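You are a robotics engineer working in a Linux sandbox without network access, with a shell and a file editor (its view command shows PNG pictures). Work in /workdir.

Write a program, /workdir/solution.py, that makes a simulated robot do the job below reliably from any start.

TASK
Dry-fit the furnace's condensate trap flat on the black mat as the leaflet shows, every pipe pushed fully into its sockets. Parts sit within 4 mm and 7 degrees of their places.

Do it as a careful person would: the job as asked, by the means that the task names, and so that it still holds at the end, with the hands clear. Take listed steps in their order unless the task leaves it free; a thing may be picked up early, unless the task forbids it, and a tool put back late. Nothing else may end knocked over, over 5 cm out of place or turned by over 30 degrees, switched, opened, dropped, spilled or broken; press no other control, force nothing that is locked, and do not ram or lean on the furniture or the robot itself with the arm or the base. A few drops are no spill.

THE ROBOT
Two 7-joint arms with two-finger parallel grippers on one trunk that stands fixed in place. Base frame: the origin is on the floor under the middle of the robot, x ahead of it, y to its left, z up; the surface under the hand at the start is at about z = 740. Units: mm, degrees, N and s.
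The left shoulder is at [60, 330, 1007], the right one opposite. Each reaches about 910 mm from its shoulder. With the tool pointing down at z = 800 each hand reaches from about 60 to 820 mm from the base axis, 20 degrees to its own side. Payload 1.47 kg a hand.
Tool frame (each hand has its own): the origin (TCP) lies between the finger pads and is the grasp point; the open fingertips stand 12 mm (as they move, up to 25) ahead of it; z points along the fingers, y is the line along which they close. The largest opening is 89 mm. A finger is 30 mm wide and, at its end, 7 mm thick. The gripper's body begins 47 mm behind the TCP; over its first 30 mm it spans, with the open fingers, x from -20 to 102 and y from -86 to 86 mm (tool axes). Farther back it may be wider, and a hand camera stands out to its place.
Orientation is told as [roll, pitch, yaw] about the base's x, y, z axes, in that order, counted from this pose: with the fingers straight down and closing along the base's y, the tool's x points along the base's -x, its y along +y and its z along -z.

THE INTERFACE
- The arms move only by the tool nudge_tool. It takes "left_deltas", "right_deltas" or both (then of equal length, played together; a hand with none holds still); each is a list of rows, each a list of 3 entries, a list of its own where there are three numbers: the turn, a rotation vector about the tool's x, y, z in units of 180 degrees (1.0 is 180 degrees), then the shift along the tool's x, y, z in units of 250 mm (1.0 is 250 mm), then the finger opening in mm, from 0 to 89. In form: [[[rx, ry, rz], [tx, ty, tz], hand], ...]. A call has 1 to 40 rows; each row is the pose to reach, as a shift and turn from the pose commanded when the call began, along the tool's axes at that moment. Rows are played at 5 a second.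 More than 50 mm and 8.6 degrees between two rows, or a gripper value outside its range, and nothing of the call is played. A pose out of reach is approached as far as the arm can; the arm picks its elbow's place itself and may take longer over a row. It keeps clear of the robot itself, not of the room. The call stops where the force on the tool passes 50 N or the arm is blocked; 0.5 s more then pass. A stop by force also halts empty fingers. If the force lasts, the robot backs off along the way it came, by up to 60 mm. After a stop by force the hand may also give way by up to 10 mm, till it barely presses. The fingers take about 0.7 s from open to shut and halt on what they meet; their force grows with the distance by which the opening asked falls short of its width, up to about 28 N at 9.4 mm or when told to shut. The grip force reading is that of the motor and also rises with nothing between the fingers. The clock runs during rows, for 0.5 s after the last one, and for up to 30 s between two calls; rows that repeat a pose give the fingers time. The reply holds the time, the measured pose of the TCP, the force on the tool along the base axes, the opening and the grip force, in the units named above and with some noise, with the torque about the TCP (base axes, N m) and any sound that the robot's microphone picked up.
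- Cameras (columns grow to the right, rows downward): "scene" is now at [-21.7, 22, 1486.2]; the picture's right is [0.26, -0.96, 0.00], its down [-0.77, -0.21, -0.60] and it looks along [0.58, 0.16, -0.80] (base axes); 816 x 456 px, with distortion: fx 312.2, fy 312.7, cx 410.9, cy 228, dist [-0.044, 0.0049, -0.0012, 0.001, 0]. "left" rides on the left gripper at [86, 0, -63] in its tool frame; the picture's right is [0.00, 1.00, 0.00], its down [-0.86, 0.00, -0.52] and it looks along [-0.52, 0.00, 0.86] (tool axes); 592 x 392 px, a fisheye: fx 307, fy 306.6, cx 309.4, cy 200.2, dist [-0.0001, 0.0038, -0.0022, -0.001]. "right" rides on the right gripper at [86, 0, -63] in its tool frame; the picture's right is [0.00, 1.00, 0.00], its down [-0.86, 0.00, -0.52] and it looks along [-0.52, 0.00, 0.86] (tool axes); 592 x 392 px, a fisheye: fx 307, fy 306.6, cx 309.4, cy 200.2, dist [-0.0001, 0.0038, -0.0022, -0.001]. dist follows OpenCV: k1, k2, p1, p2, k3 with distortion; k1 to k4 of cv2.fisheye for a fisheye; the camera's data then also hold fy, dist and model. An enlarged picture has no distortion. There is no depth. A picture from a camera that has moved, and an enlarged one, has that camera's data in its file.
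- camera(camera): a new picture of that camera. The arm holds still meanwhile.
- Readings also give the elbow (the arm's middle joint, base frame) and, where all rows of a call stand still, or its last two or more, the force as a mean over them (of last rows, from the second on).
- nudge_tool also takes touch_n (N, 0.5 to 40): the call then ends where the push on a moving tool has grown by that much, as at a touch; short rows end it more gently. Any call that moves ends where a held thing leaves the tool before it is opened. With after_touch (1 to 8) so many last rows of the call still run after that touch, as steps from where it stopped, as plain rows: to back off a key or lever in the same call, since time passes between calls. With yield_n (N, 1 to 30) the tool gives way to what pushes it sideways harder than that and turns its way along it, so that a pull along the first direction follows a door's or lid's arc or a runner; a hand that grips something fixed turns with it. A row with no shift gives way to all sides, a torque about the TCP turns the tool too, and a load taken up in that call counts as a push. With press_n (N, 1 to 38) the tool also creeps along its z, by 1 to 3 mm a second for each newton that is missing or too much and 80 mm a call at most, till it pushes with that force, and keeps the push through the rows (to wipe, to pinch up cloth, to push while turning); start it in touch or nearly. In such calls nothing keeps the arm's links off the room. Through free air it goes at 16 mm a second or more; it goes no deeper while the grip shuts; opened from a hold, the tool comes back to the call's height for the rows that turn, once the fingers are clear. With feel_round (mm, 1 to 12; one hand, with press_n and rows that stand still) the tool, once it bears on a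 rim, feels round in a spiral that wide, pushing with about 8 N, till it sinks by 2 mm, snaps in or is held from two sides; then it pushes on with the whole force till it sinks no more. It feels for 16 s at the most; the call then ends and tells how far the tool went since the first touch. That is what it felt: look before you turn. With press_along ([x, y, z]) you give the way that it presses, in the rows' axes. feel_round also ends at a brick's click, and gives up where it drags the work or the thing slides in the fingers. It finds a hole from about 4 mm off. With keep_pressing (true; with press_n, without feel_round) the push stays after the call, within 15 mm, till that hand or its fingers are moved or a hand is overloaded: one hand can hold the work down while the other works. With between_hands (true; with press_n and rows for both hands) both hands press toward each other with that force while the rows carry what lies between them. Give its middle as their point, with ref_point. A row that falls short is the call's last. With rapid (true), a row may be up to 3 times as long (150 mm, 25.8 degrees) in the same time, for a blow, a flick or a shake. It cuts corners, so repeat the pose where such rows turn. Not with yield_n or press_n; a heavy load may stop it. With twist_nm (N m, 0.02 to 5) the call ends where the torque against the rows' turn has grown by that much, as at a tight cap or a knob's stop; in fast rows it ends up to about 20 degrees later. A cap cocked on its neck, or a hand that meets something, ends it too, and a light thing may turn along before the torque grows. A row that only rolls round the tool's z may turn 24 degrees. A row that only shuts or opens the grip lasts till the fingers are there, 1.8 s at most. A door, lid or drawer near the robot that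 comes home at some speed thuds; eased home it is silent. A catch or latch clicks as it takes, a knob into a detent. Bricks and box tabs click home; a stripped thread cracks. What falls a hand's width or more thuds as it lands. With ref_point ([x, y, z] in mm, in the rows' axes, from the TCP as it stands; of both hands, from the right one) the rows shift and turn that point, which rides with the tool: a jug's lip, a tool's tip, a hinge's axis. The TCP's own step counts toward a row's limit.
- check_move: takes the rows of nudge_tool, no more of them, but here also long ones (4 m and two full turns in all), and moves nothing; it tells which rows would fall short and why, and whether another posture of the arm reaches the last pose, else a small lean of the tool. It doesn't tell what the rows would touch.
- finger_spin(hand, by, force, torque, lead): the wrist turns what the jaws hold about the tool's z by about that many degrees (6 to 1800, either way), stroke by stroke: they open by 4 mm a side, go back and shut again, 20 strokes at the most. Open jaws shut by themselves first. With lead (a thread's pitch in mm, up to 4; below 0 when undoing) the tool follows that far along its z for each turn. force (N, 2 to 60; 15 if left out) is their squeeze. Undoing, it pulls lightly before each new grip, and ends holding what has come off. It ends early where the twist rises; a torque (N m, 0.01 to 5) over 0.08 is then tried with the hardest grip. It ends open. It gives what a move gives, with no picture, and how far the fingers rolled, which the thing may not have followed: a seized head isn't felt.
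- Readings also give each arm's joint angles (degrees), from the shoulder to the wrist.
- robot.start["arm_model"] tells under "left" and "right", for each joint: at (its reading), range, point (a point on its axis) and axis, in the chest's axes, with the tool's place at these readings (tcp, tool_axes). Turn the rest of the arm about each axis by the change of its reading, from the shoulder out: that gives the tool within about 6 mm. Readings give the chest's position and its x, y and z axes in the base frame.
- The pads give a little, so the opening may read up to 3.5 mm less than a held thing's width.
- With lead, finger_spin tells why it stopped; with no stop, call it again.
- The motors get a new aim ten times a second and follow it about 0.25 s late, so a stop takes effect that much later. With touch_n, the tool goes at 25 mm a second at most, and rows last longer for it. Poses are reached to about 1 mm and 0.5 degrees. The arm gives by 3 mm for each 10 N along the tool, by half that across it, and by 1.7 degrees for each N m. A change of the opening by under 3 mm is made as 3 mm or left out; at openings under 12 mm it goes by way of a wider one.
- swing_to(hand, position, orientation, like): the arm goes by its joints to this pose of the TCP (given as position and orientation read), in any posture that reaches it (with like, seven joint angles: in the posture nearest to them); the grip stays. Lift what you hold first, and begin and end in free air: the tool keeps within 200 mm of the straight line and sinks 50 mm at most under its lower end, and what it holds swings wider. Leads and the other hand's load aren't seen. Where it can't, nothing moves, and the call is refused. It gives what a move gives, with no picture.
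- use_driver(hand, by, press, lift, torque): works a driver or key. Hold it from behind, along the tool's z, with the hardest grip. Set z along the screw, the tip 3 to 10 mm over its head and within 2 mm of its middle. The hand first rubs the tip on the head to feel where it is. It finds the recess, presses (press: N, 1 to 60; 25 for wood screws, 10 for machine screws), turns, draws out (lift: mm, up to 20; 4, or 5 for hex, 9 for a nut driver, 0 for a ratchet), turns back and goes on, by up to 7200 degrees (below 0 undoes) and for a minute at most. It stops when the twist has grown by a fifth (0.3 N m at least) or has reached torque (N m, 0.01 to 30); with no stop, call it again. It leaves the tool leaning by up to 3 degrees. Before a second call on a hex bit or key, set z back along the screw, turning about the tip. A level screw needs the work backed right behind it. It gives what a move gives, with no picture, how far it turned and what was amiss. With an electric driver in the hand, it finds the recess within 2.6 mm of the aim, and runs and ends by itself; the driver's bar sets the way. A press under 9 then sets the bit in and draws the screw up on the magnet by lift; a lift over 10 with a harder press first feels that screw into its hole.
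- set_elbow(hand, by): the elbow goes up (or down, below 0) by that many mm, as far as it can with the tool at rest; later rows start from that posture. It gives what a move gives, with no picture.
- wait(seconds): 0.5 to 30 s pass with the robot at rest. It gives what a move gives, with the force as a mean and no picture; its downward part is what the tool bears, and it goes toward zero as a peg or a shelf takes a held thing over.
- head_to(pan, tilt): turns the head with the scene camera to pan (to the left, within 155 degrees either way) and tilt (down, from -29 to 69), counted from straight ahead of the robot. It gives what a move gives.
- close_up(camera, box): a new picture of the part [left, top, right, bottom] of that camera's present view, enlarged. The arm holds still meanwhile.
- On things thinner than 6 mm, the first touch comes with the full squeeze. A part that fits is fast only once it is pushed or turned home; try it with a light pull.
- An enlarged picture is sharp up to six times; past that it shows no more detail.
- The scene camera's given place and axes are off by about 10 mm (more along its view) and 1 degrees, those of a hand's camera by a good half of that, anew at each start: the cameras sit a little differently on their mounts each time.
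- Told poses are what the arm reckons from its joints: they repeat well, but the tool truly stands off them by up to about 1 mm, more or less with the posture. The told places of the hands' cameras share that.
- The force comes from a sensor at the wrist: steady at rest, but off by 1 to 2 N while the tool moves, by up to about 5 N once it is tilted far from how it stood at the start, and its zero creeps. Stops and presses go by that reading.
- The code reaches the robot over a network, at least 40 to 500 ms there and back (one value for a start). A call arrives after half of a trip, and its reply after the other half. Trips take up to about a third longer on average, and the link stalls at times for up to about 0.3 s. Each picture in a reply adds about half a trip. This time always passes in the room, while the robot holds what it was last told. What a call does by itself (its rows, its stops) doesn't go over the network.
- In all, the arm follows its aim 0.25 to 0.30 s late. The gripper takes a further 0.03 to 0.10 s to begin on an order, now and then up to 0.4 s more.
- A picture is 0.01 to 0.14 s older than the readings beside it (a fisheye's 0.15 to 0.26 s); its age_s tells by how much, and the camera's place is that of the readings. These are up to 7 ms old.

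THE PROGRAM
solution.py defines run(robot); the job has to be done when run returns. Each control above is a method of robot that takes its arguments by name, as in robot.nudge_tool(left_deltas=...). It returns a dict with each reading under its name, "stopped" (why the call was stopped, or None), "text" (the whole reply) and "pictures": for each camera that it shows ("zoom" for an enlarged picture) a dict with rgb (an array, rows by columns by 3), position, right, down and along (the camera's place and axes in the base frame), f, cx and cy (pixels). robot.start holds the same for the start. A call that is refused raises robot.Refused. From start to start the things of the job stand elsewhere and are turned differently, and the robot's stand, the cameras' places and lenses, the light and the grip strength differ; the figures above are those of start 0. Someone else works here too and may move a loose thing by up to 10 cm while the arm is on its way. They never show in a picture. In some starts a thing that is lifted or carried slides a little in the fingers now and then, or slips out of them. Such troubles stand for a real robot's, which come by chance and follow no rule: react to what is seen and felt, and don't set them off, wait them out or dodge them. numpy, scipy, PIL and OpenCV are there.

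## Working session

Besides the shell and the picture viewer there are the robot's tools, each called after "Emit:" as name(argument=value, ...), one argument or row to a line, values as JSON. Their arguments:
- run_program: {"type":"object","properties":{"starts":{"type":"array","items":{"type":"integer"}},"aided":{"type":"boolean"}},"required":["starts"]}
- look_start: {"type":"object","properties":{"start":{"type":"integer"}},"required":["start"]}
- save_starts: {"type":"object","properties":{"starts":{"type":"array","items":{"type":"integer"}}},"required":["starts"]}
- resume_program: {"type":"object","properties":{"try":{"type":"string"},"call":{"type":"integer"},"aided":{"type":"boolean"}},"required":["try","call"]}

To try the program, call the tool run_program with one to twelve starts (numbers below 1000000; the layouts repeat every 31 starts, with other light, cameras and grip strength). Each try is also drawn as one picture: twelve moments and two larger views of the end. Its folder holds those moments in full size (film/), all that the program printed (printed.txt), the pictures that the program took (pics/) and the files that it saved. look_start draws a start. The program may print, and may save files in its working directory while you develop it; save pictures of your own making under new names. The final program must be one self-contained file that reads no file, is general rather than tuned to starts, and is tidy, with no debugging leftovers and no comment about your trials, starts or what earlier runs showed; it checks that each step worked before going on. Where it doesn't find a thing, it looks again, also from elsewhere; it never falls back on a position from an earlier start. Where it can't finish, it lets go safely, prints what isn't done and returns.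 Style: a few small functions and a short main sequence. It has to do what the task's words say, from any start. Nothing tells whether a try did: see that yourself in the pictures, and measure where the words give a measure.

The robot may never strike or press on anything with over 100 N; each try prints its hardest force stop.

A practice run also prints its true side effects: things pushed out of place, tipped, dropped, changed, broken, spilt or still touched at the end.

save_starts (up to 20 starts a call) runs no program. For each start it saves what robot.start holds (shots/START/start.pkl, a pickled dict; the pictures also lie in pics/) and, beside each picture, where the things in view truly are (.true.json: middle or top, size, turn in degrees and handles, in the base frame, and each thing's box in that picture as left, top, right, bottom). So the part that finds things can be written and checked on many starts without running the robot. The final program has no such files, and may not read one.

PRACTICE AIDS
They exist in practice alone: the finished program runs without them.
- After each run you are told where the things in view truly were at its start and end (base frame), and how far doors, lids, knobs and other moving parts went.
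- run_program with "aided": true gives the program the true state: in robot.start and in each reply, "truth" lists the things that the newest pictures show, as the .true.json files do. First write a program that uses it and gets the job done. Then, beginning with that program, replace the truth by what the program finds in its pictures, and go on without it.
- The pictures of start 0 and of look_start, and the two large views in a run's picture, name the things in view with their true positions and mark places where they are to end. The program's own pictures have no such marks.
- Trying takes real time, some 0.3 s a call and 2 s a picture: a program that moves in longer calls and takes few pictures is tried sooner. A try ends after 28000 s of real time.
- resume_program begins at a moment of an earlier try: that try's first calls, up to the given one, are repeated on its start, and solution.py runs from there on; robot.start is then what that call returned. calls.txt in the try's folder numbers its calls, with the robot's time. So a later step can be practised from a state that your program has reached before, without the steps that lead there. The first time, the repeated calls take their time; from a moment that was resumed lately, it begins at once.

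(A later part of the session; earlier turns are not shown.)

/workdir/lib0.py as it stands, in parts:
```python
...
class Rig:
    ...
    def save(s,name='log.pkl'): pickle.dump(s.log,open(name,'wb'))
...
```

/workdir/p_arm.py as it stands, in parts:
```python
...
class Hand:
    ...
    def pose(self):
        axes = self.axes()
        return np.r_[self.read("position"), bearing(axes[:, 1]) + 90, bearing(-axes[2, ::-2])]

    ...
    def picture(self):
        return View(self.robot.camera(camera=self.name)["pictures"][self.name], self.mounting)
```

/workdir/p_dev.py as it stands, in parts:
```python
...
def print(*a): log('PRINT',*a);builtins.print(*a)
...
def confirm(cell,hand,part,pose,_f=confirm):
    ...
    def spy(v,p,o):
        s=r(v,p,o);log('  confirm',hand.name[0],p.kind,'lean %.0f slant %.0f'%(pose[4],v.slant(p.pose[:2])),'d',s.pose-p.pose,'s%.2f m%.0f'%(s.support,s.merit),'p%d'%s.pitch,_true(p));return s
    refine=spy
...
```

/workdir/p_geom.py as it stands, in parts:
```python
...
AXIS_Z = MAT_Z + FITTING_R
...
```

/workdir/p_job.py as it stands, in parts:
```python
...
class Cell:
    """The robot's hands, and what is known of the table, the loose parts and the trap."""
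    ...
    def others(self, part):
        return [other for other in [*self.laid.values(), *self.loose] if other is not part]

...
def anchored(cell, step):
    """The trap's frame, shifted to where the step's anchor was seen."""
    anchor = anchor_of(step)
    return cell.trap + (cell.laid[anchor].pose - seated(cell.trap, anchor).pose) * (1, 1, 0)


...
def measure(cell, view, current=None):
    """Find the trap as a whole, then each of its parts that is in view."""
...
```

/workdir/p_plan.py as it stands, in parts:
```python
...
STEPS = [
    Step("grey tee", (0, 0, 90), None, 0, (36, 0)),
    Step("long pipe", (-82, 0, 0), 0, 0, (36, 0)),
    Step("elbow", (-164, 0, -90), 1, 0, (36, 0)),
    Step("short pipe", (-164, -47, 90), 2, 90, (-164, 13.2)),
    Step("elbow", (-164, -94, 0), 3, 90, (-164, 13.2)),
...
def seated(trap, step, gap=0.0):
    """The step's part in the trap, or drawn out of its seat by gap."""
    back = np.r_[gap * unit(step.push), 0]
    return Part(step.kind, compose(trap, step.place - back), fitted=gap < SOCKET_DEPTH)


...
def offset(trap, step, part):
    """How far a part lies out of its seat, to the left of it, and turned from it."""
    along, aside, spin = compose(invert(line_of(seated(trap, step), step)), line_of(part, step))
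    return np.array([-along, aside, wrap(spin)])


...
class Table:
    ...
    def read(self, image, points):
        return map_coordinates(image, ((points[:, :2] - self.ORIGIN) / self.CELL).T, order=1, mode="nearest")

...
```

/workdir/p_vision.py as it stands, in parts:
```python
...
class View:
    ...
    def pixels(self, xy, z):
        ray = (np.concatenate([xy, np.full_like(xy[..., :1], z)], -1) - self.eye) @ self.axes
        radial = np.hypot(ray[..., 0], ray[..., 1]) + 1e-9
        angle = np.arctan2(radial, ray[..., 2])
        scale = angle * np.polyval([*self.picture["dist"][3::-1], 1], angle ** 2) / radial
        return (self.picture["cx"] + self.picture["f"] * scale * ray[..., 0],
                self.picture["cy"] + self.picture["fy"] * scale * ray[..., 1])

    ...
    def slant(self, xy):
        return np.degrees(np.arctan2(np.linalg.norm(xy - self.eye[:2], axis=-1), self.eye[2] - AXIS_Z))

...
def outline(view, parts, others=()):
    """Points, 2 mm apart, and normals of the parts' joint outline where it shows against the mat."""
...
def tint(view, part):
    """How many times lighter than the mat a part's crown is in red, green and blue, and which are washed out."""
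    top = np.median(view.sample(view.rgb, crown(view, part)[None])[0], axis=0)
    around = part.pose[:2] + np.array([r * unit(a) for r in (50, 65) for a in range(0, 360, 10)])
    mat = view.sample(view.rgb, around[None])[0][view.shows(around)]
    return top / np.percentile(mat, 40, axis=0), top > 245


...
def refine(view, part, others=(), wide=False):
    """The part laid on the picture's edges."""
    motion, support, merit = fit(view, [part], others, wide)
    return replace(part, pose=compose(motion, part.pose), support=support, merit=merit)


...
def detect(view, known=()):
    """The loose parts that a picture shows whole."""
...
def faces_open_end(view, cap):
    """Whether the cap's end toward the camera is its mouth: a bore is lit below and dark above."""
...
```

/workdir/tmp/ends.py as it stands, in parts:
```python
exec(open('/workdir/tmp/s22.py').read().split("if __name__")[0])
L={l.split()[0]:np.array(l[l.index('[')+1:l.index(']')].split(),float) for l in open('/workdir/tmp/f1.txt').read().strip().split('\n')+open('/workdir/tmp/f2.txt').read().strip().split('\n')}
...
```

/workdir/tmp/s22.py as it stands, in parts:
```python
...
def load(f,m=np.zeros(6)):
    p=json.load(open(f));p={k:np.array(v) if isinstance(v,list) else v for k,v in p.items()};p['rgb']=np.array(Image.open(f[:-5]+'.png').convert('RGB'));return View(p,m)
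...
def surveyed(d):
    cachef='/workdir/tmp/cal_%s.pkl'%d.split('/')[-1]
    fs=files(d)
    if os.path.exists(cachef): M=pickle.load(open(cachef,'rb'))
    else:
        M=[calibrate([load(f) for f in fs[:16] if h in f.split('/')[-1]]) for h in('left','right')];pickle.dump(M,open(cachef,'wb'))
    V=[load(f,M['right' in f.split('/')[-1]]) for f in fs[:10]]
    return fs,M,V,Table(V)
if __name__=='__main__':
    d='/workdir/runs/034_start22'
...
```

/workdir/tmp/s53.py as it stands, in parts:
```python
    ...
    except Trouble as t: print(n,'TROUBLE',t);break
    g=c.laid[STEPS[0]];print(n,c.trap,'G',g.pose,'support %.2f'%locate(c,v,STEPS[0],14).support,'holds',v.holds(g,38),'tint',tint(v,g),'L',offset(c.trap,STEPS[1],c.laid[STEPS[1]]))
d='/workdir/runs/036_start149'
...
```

View /workdir/tmp/m.png

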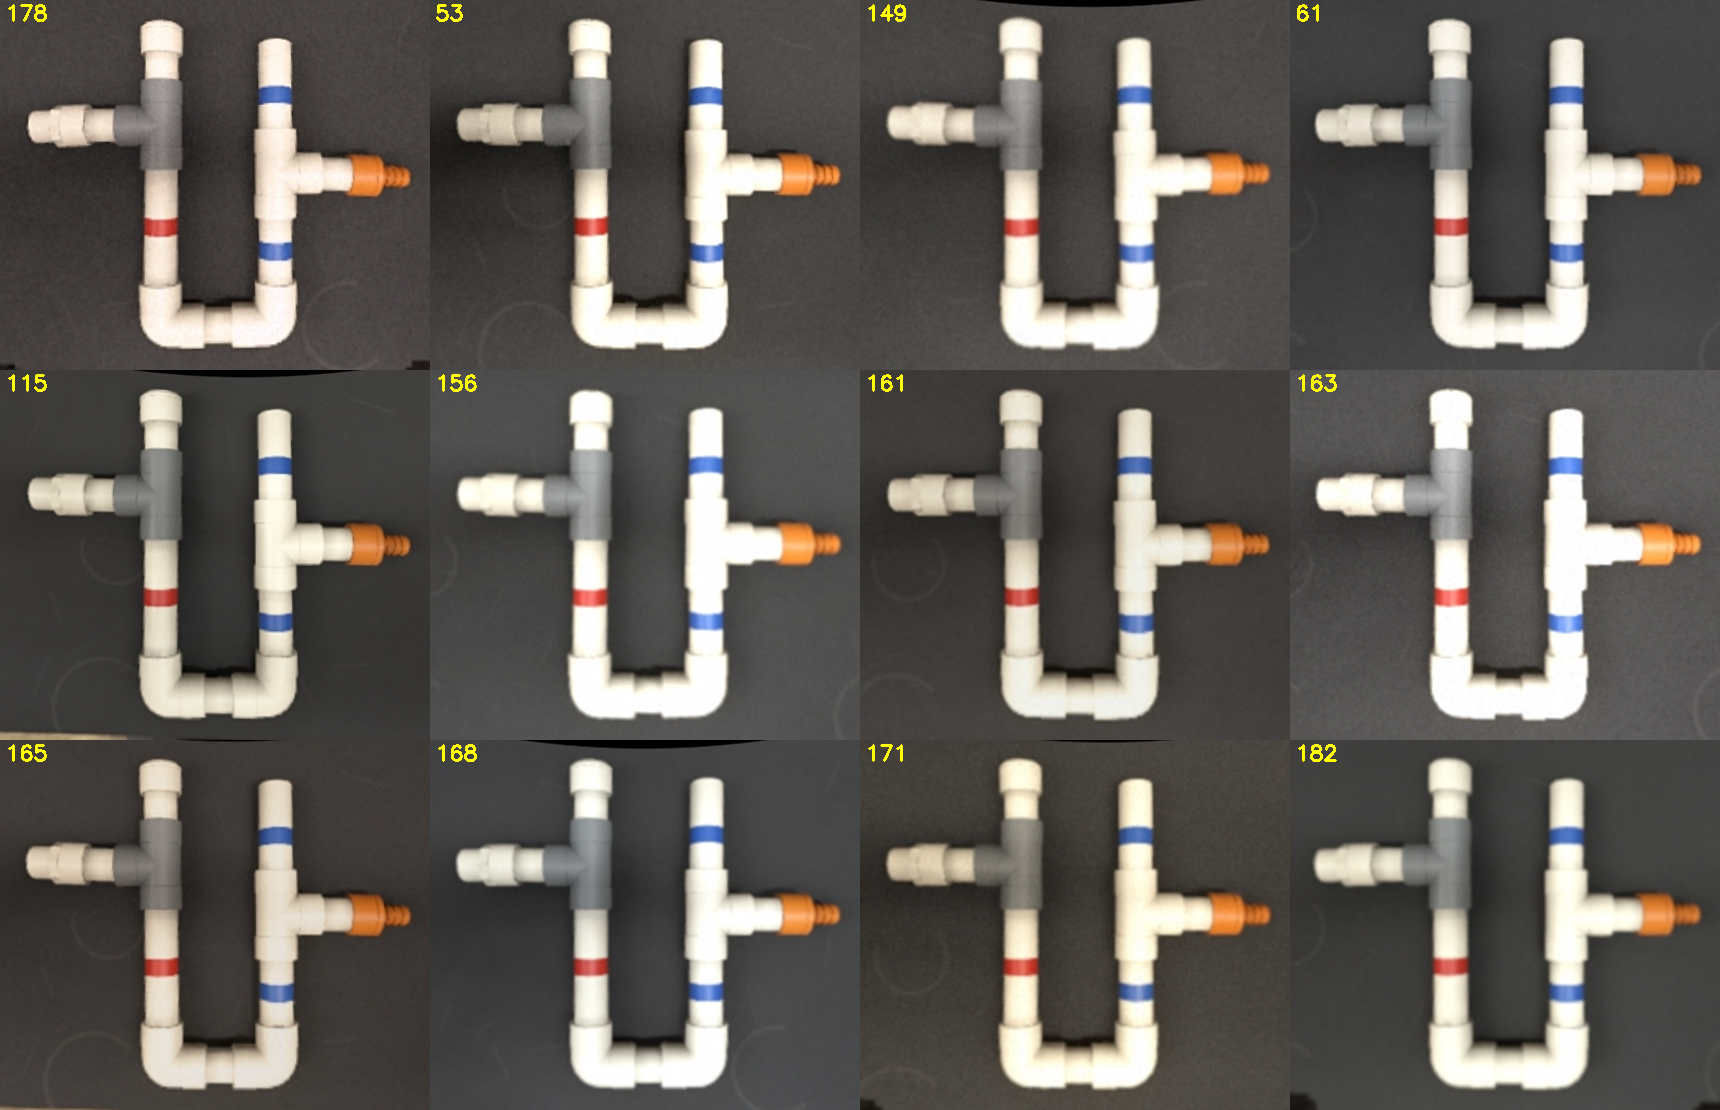

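View /workdir/tmp/m3.png

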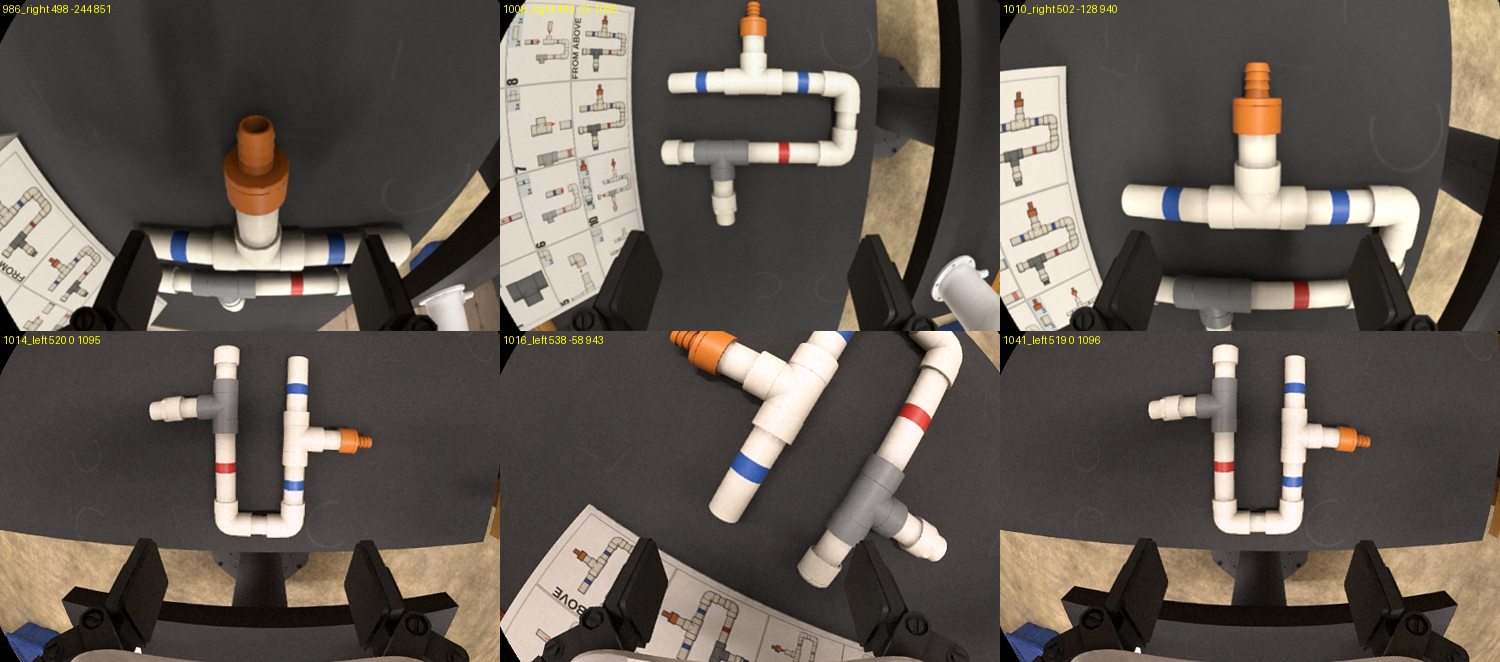

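```bash
cd /workdir; md5sum solution.py runs/037_start182/solution.py; python3 - <<'E'
import glob,json
from PIL import Image,ImageDraw
num=lambda f:int(f.split('/')[-1].split('_')[0])
rows=[]
for d in sorted(glob.glob('/workdir/runs/037_start*')):
    fs=sorted((f for f in glob.glob(d+'/pics/*.png') if 'scene' not in f),key=num);ns=[]
    for i,f in enumerate(fs):
        p=json.load(open(f[:-4]+'.json'))['position']
        if 'left' in f and abs(p[0]-580)<12 and abs(p[1]-430)<12 and abs(p[2]-1120)<12 and i>5:
            ns.append(num(f));rows.append((d[-3:].strip('t'),fs[i-1],fs[i+4],fs[i+9],num(f)-num(fs[i-1])))
    print(d.split('/')[-1],ns)
print(len(rows))
w=250;h=165;S=Image.new('RGB',(w*6,h*((len(rows)+1)//2)))
for r,(k,a,b,c,gap) in enumerate(rows):
    for j,f in enumerate((a,b,c)):
        im=Image.open(f).convert('RGB').resize((w,h));p=json.load(open(f[:-4]+'.json'))['position']
        ImageDraw.Draw(im).text((3,3),k+' '+f.split('/')[-1][:-4]+(' z%d +%d'%(p[2],gap) if j==0 else ''),fill=(255,255,0));S.paste(im,((r%2*3+j)*w,r//2*h))
S.save('/workdir/tmp/m.png')
E
```

```text
6fda0ec260c3bd5befa14bee21159b62  solution.py
6fda0ec260c3bd5befa14bee21159b62  runs/037_start182/solution.py
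037_start115 [254, 602, 887]
037_start149 [101, 547, 918, 1209, 1471]
037_start156 [85, 626]
037_start161 [424, 668]
037_start163 []
037_start165 []
037_start168 [153, 581, 627, 674, 721, 767, 1253]
037_start171 [114, 143]
037_start178 [175]
037_start182 []
037_start53 [71, 141, 806, 933]
037_start61 [87]
27
```

View /workdir/tmp/m.png

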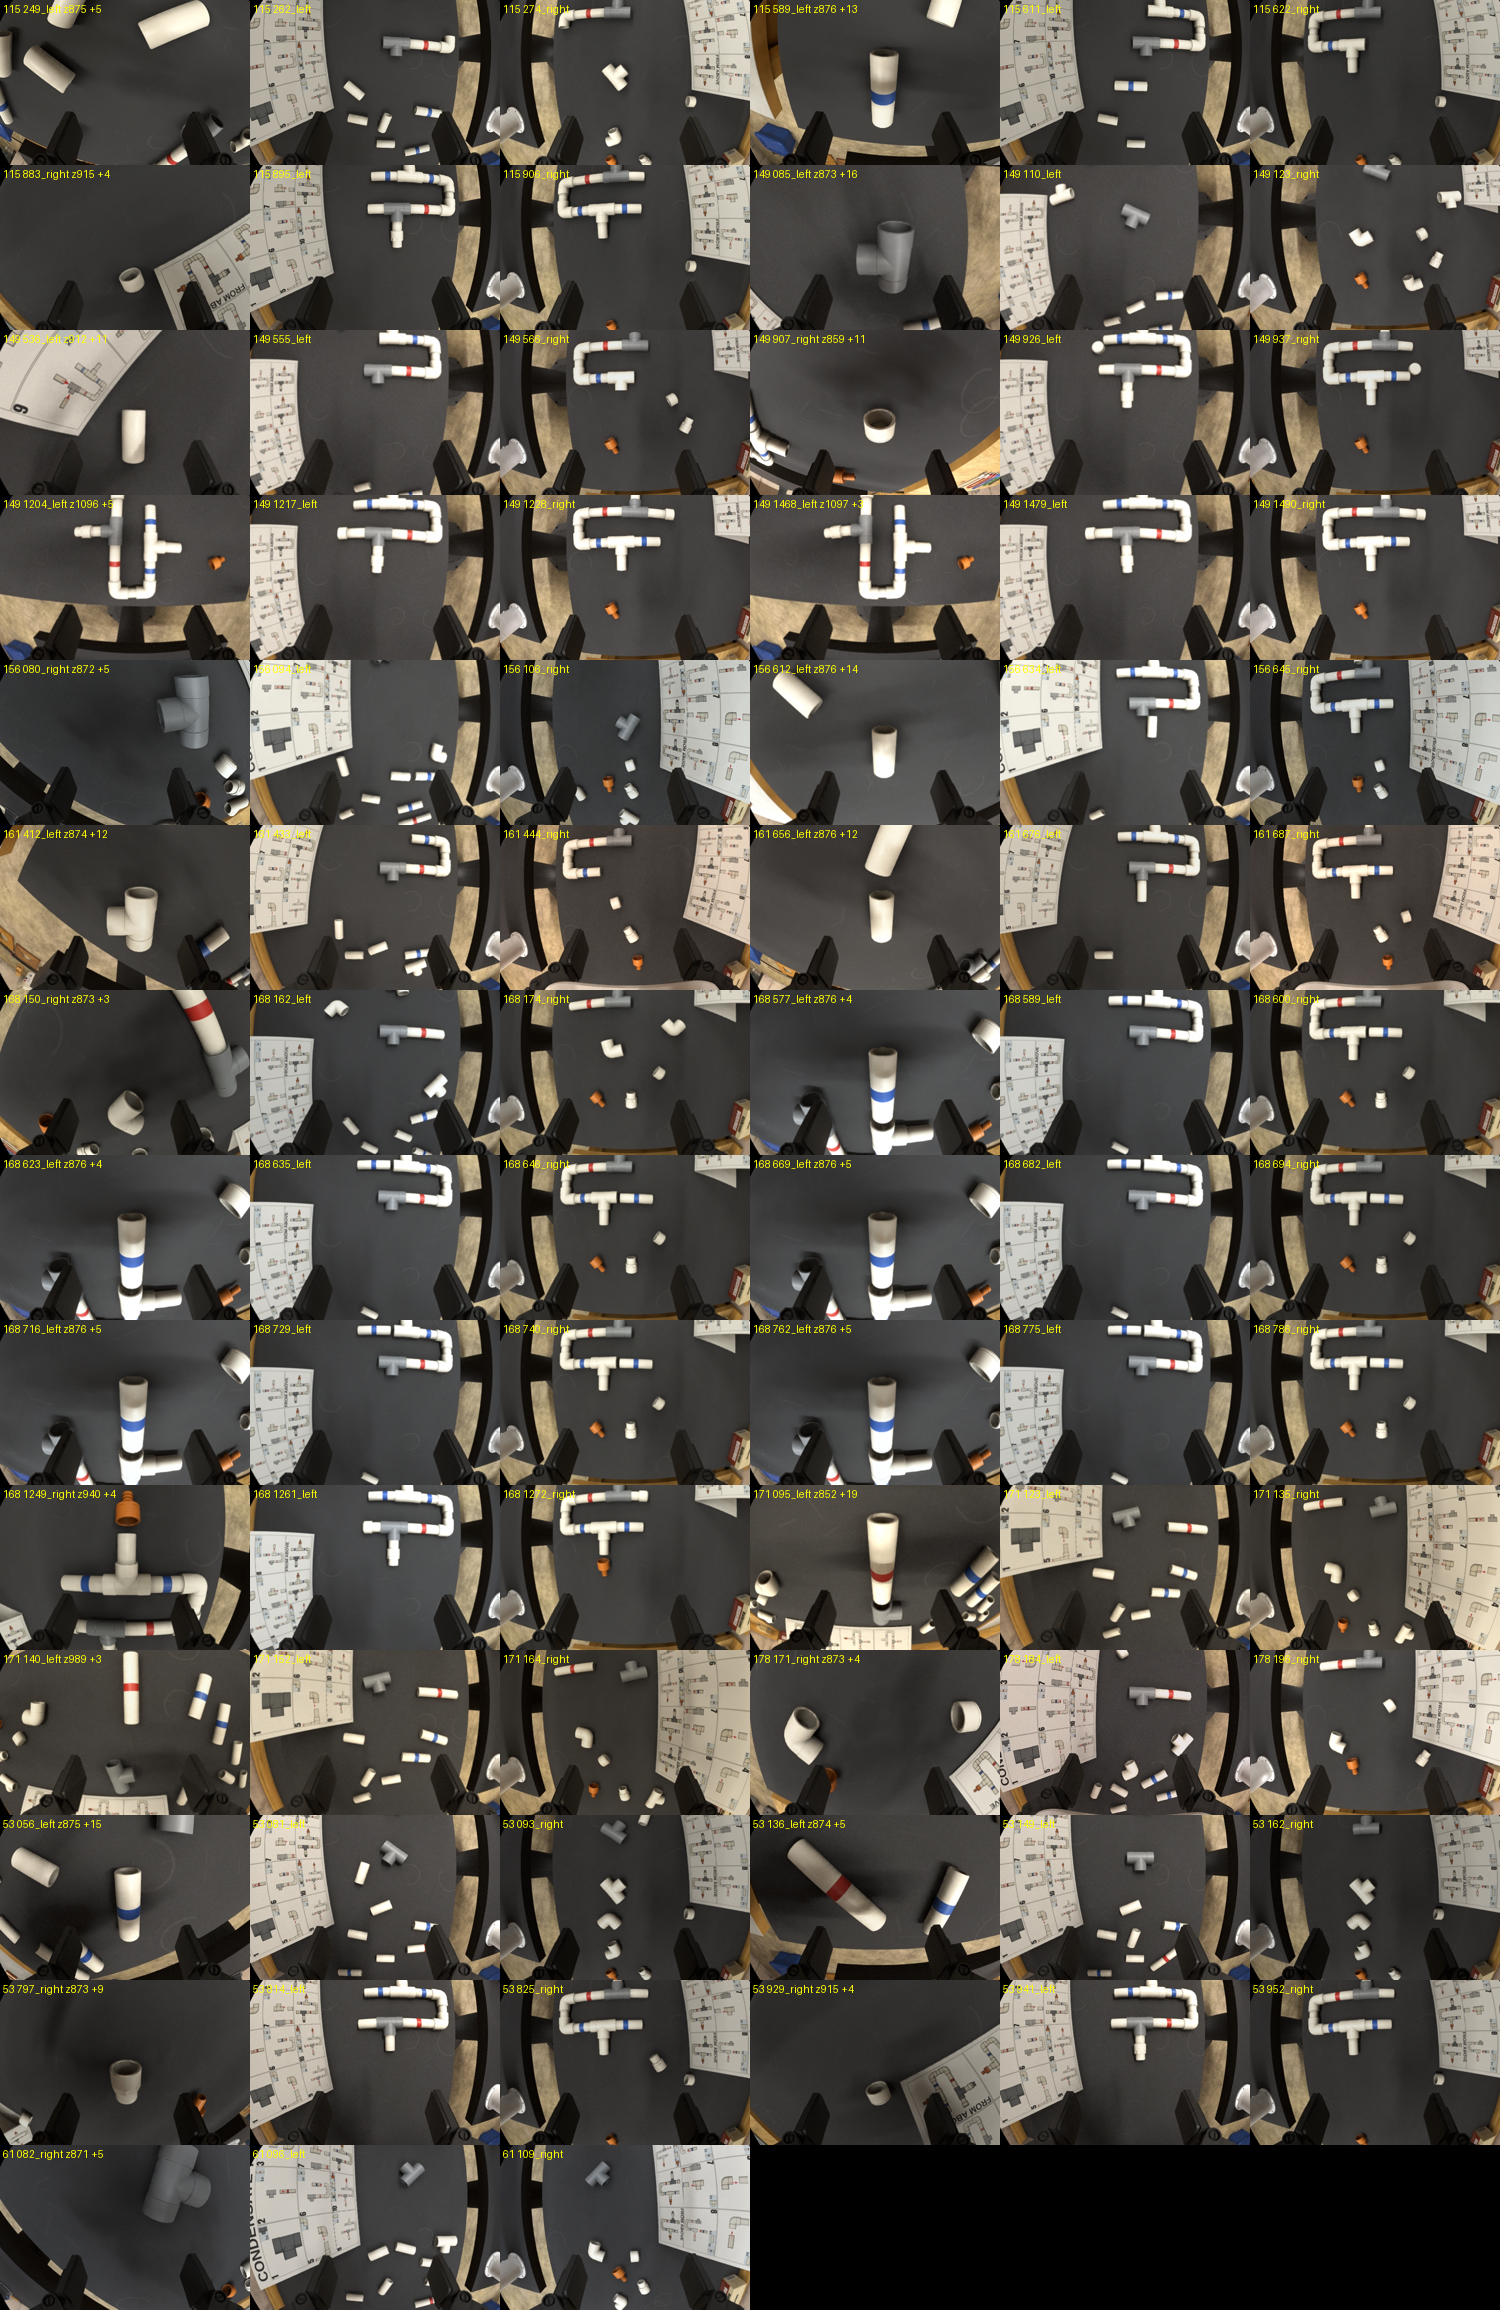

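```bash
cd /workdir; cat > tmp/s168.py <<'E'
exec(open('/workdir/tmp/s22.py').read().split("if __name__")[0])
def setup(name,n,upto,yaws=np.arange(-6,7,3)):
    global fs,M,T
    fs,M,V,T=surveyed('/workdir/runs/'+name)
def pic(n): return [load(f,M['right' in f.split('/')[-1]]) for f in fs if f.split('/')[-1].startswith('%03d_'%n)][0]
num=lambda f:int(f.split('/')[-1].split('_')[0])
def cell(trap,k):
    c=Cell.__new__(Cell);c.table=T;c.trap=np.array(trap,float);c.laid={s:seated(c.trap,s) for s in STEPS[:k]};c.loose=[];c.todo=STEPS[k:];c.note=lambda v:None;return c
setup('037_start168',0,0);N=[num(f) for f in fs];ims=[]
for n in(577,623,762,N[N.index(762)+15]):
    c=cell((548,48,0),8);c.laid[STEPS[8]]=seated(c.trap,STEPS[8],30)
    try: measure(c,pic(N[N.index(n)-1]),STEPS[8])
    except Trouble as t: print(t);continue
    p=c.laid[STEPS[8]];v=pic(n);r=refine(v,p,c.others(p));print(n,p.pose,'->',r.pose-p.pose,'support %.2f'%r.support,'tint',tint(v,p)[0],'slant %.0f'%v.slant(p.pose[:2]),v.eye)
    if not ims:
        im=cv2.resize(v.picture['rgb'],None,fx=2,fy=2)
        for q,col in((p,(255,0,0)),(r,(0,255,0))):
            for x,y in zip(*v.pixels(outline(v,[q],c.others(p))[0],AXIS_Z)): cv2.circle(im,(int(2*x),int(2*y)),1,col,-1)
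        ims.append(im[184:,350:900])
setup('037_start149',0,0);N=[num(f) for f in fs]
c=cell((594,42,1),13)
for n in [n for n in N if 1060<n<1210 or 1440<n<1570]:
    v=pic(n)
    if 900<v.eye[2]<1000:
        try: measure(c,v,STEPS[12])
        except Trouble as t: print(n,t);c=cell((594,42,1),13);continue
        print(n,v.eye,'cap',offset(anchored(c,STEPS[12]),STEPS[12],c.laid[STEPS[12]]),'s%.2f'%c.laid[STEPS[12]].support)
        if len(ims)==1 and n>1130: ims.append(cv2.resize(v.picture['rgb'],None,fx=2,fy=2)[:600,200:1000])
Image.fromarray(np.hstack(ims)).save('/workdir/tmp/m.png')
E
OMP_NUM_THREADS=1 python3 tmp/s168.py
```

```text
577 [599.2 -46.6  -1.1] -> [-9.9  0.2  0.1] support 0.93 tint [1.4 2.1 3.6] slant 39 [686.8 -46.9 866.5]
623 [599.9 -48.9  -1.4] -> [-10.1   0.2   0. ] support 0.90 tint [1.5 2.1 3.6] slant 38 [687.2 -50.3 867. ]
762 [599.2 -48.6  -1.5] -> [-10.1   0.5  -0.1] support 0.92 tint [1.5 2.1 3.6] slant 38 [687.  -49.6 867.3]
834 [599.  -48.4  -1.2] -> [-3.3  1.1  0.5] support 0.69 tint [3.7 3.7 3.6] slant 16 [ 517.6    3.7 1085.1]
1082 [657.8  44.7 925.6] cap [30.3  0.7 -0.6] s0.79
1106 [657.1  43.8 925.9] cap [30.4  2.8 -1.8] s0.72
1132 [657.8  43.2 925.2] cap [29.   1.2 -0.7] s0.82
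1160 [657.4  43.5 926.6] cap [30.1  0.1 -0.7] s0.68
1185 [657.3  45.  926.6] cap [30.7  2.2 -0.3] s0.81
1446 [658.2  44.2 926.5] cap [29.2  1.4 -0.5] s0.79
1494 [656.5  44.7 926.5] cap [29.4  1.2  0.1] s0.69
1521 [655.7  43.7 926. ] cap [32.4  7.8 -1. ] s0.90
1523 [716.2  35.8 925.7] cap [30.9  7.7 -0.1] s0.70
1525 [587.1  -5.7 907.2] cap [34.4  6.7  0.5] s1.00
1540 [658.7  44.7 926.7] cap [31.2 -0.8  0.1] s1.00
1564 [658.8  43.3 925.7] cap [21.3  1.2 -1. ] s0.95
```

View /workdir/tmp/m.png

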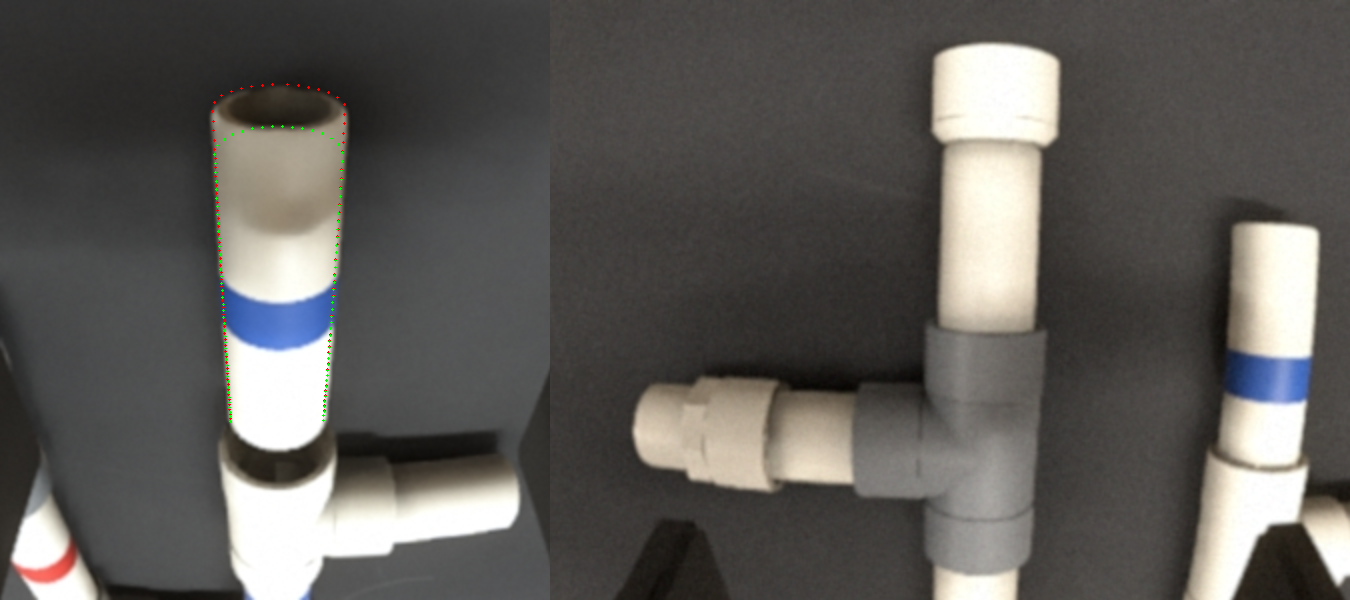

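```bash
cd /workdir; cat > tmp/s149b.py <<'E'
exec(open('/workdir/tmp/s22.py').read().split("if __name__")[0])
fs,M,V,T=surveyed('/workdir/runs/037_start149');num=lambda f:int(f.split('/')[-1].split('_')[0]);ims=[];prev=None
for f in fs:
    n=num(f)
    if not(890<n<1085 or 1228<n<1290 or 1490<n<1541): continue
    z=json.load(open(f))['position'][2]
    if 910<z<922 and prev:
        v=load(f,M['right' in f.split('/')[-1]]);u=load(prev,M['right' in prev.split('/')[-1]])
        caps=sorted((p for p in detect(u) if p.kind=='cap'),key=lambda p:u.slant(p.pose[:2]))
        if caps:
            r=refine(v,caps[0]);print(n,v.eye,caps[0].pose,caps[0].pitch,'->',r.pose,'s%.2f'%r.support,'open end seen:',faces_open_end(v,r))
            c,w=(int(x[0]) for x in v.pixels(r.pose[None,:2],AXIS_Z));im=np.pad(v.picture['rgb'],((70,70),(70,70),(0,0)))[w:w+140,c:c+140];im=cv2.resize(im,None,fx=2.5,fy=2.5);cv2.putText(im,str(n),(5,20),0,.7,(255,255,0),2);ims.append(im)
    prev=f
Image.fromarray(np.hstack(ims)).save('/workdir/tmp/m.png')
E
OMP_NUM_THREADS=1 python3 tmp/s149b.py
```

```text
905 [ 615.9 -349.3  916.2] [ 707.6 -251.1  207.9] 0 -> [ 708.1 -250.1  208.6] s0.98 open end seen: False
986 [767.3 102.3 917.7] [705.7 -15.9  82.6] 0 -> [705.7 -15.9  82.6] s0.00 open end seen: True
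1259 [580.7  -4.2 907. ] [690.3  35.7 178.6] 0 -> [690.8  35.8 179.4] s0.83 open end seen: True
1525 [587.1  -5.7 907.2] [695.6  35.7 180.1] 0 -> [696.2  36.  180.9] s0.88 open end seen: False
```

View /workdir/tmp/m.png

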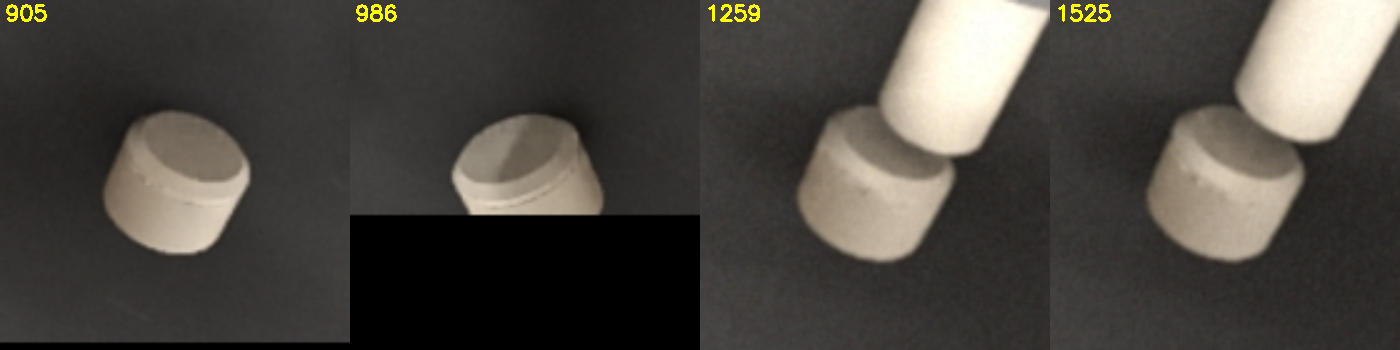

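```bash
cd /workdir && md5sum solution.py old/v037/* 2>/dev/null; wc -l solution.py; grep -n "open(\|pickle\|imwrite\|truth\|debug\|TODO" solution.py; ls
```

```text
6fda0ec260c3bd5befa14bee21159b62  solution.py
b8594eb9b25062c86db5c9510d59b467  old/v037/p_arm.py
477f41949de5747c55f0dfcd448b768d  old/v037/p_dev.py
98a9be5e7a9906b4a5d740c4ec21ec68  old/v037/p_geom.py
65a3ba8c4c2e52327438e759ed2db0c3  old/v037/p_job.py
0a946f534797576e58ec5c34b9749bcf  old/v037/p_plan.py
98529dd87cbb9277a2a64c2244878312  old/v037/p_vision.py
6fda0ec260c3bd5befa14bee21159b62  old/v037/solution.py
1515 solution.py
__pycache__
build.sh
exp.py
lib0.py
old
p_arm.py
p_dev.py
p_geom.py
p_job.py
p_plan.py
p_vision.py
pics
runs
shots
solution.py
start0
tmp
```

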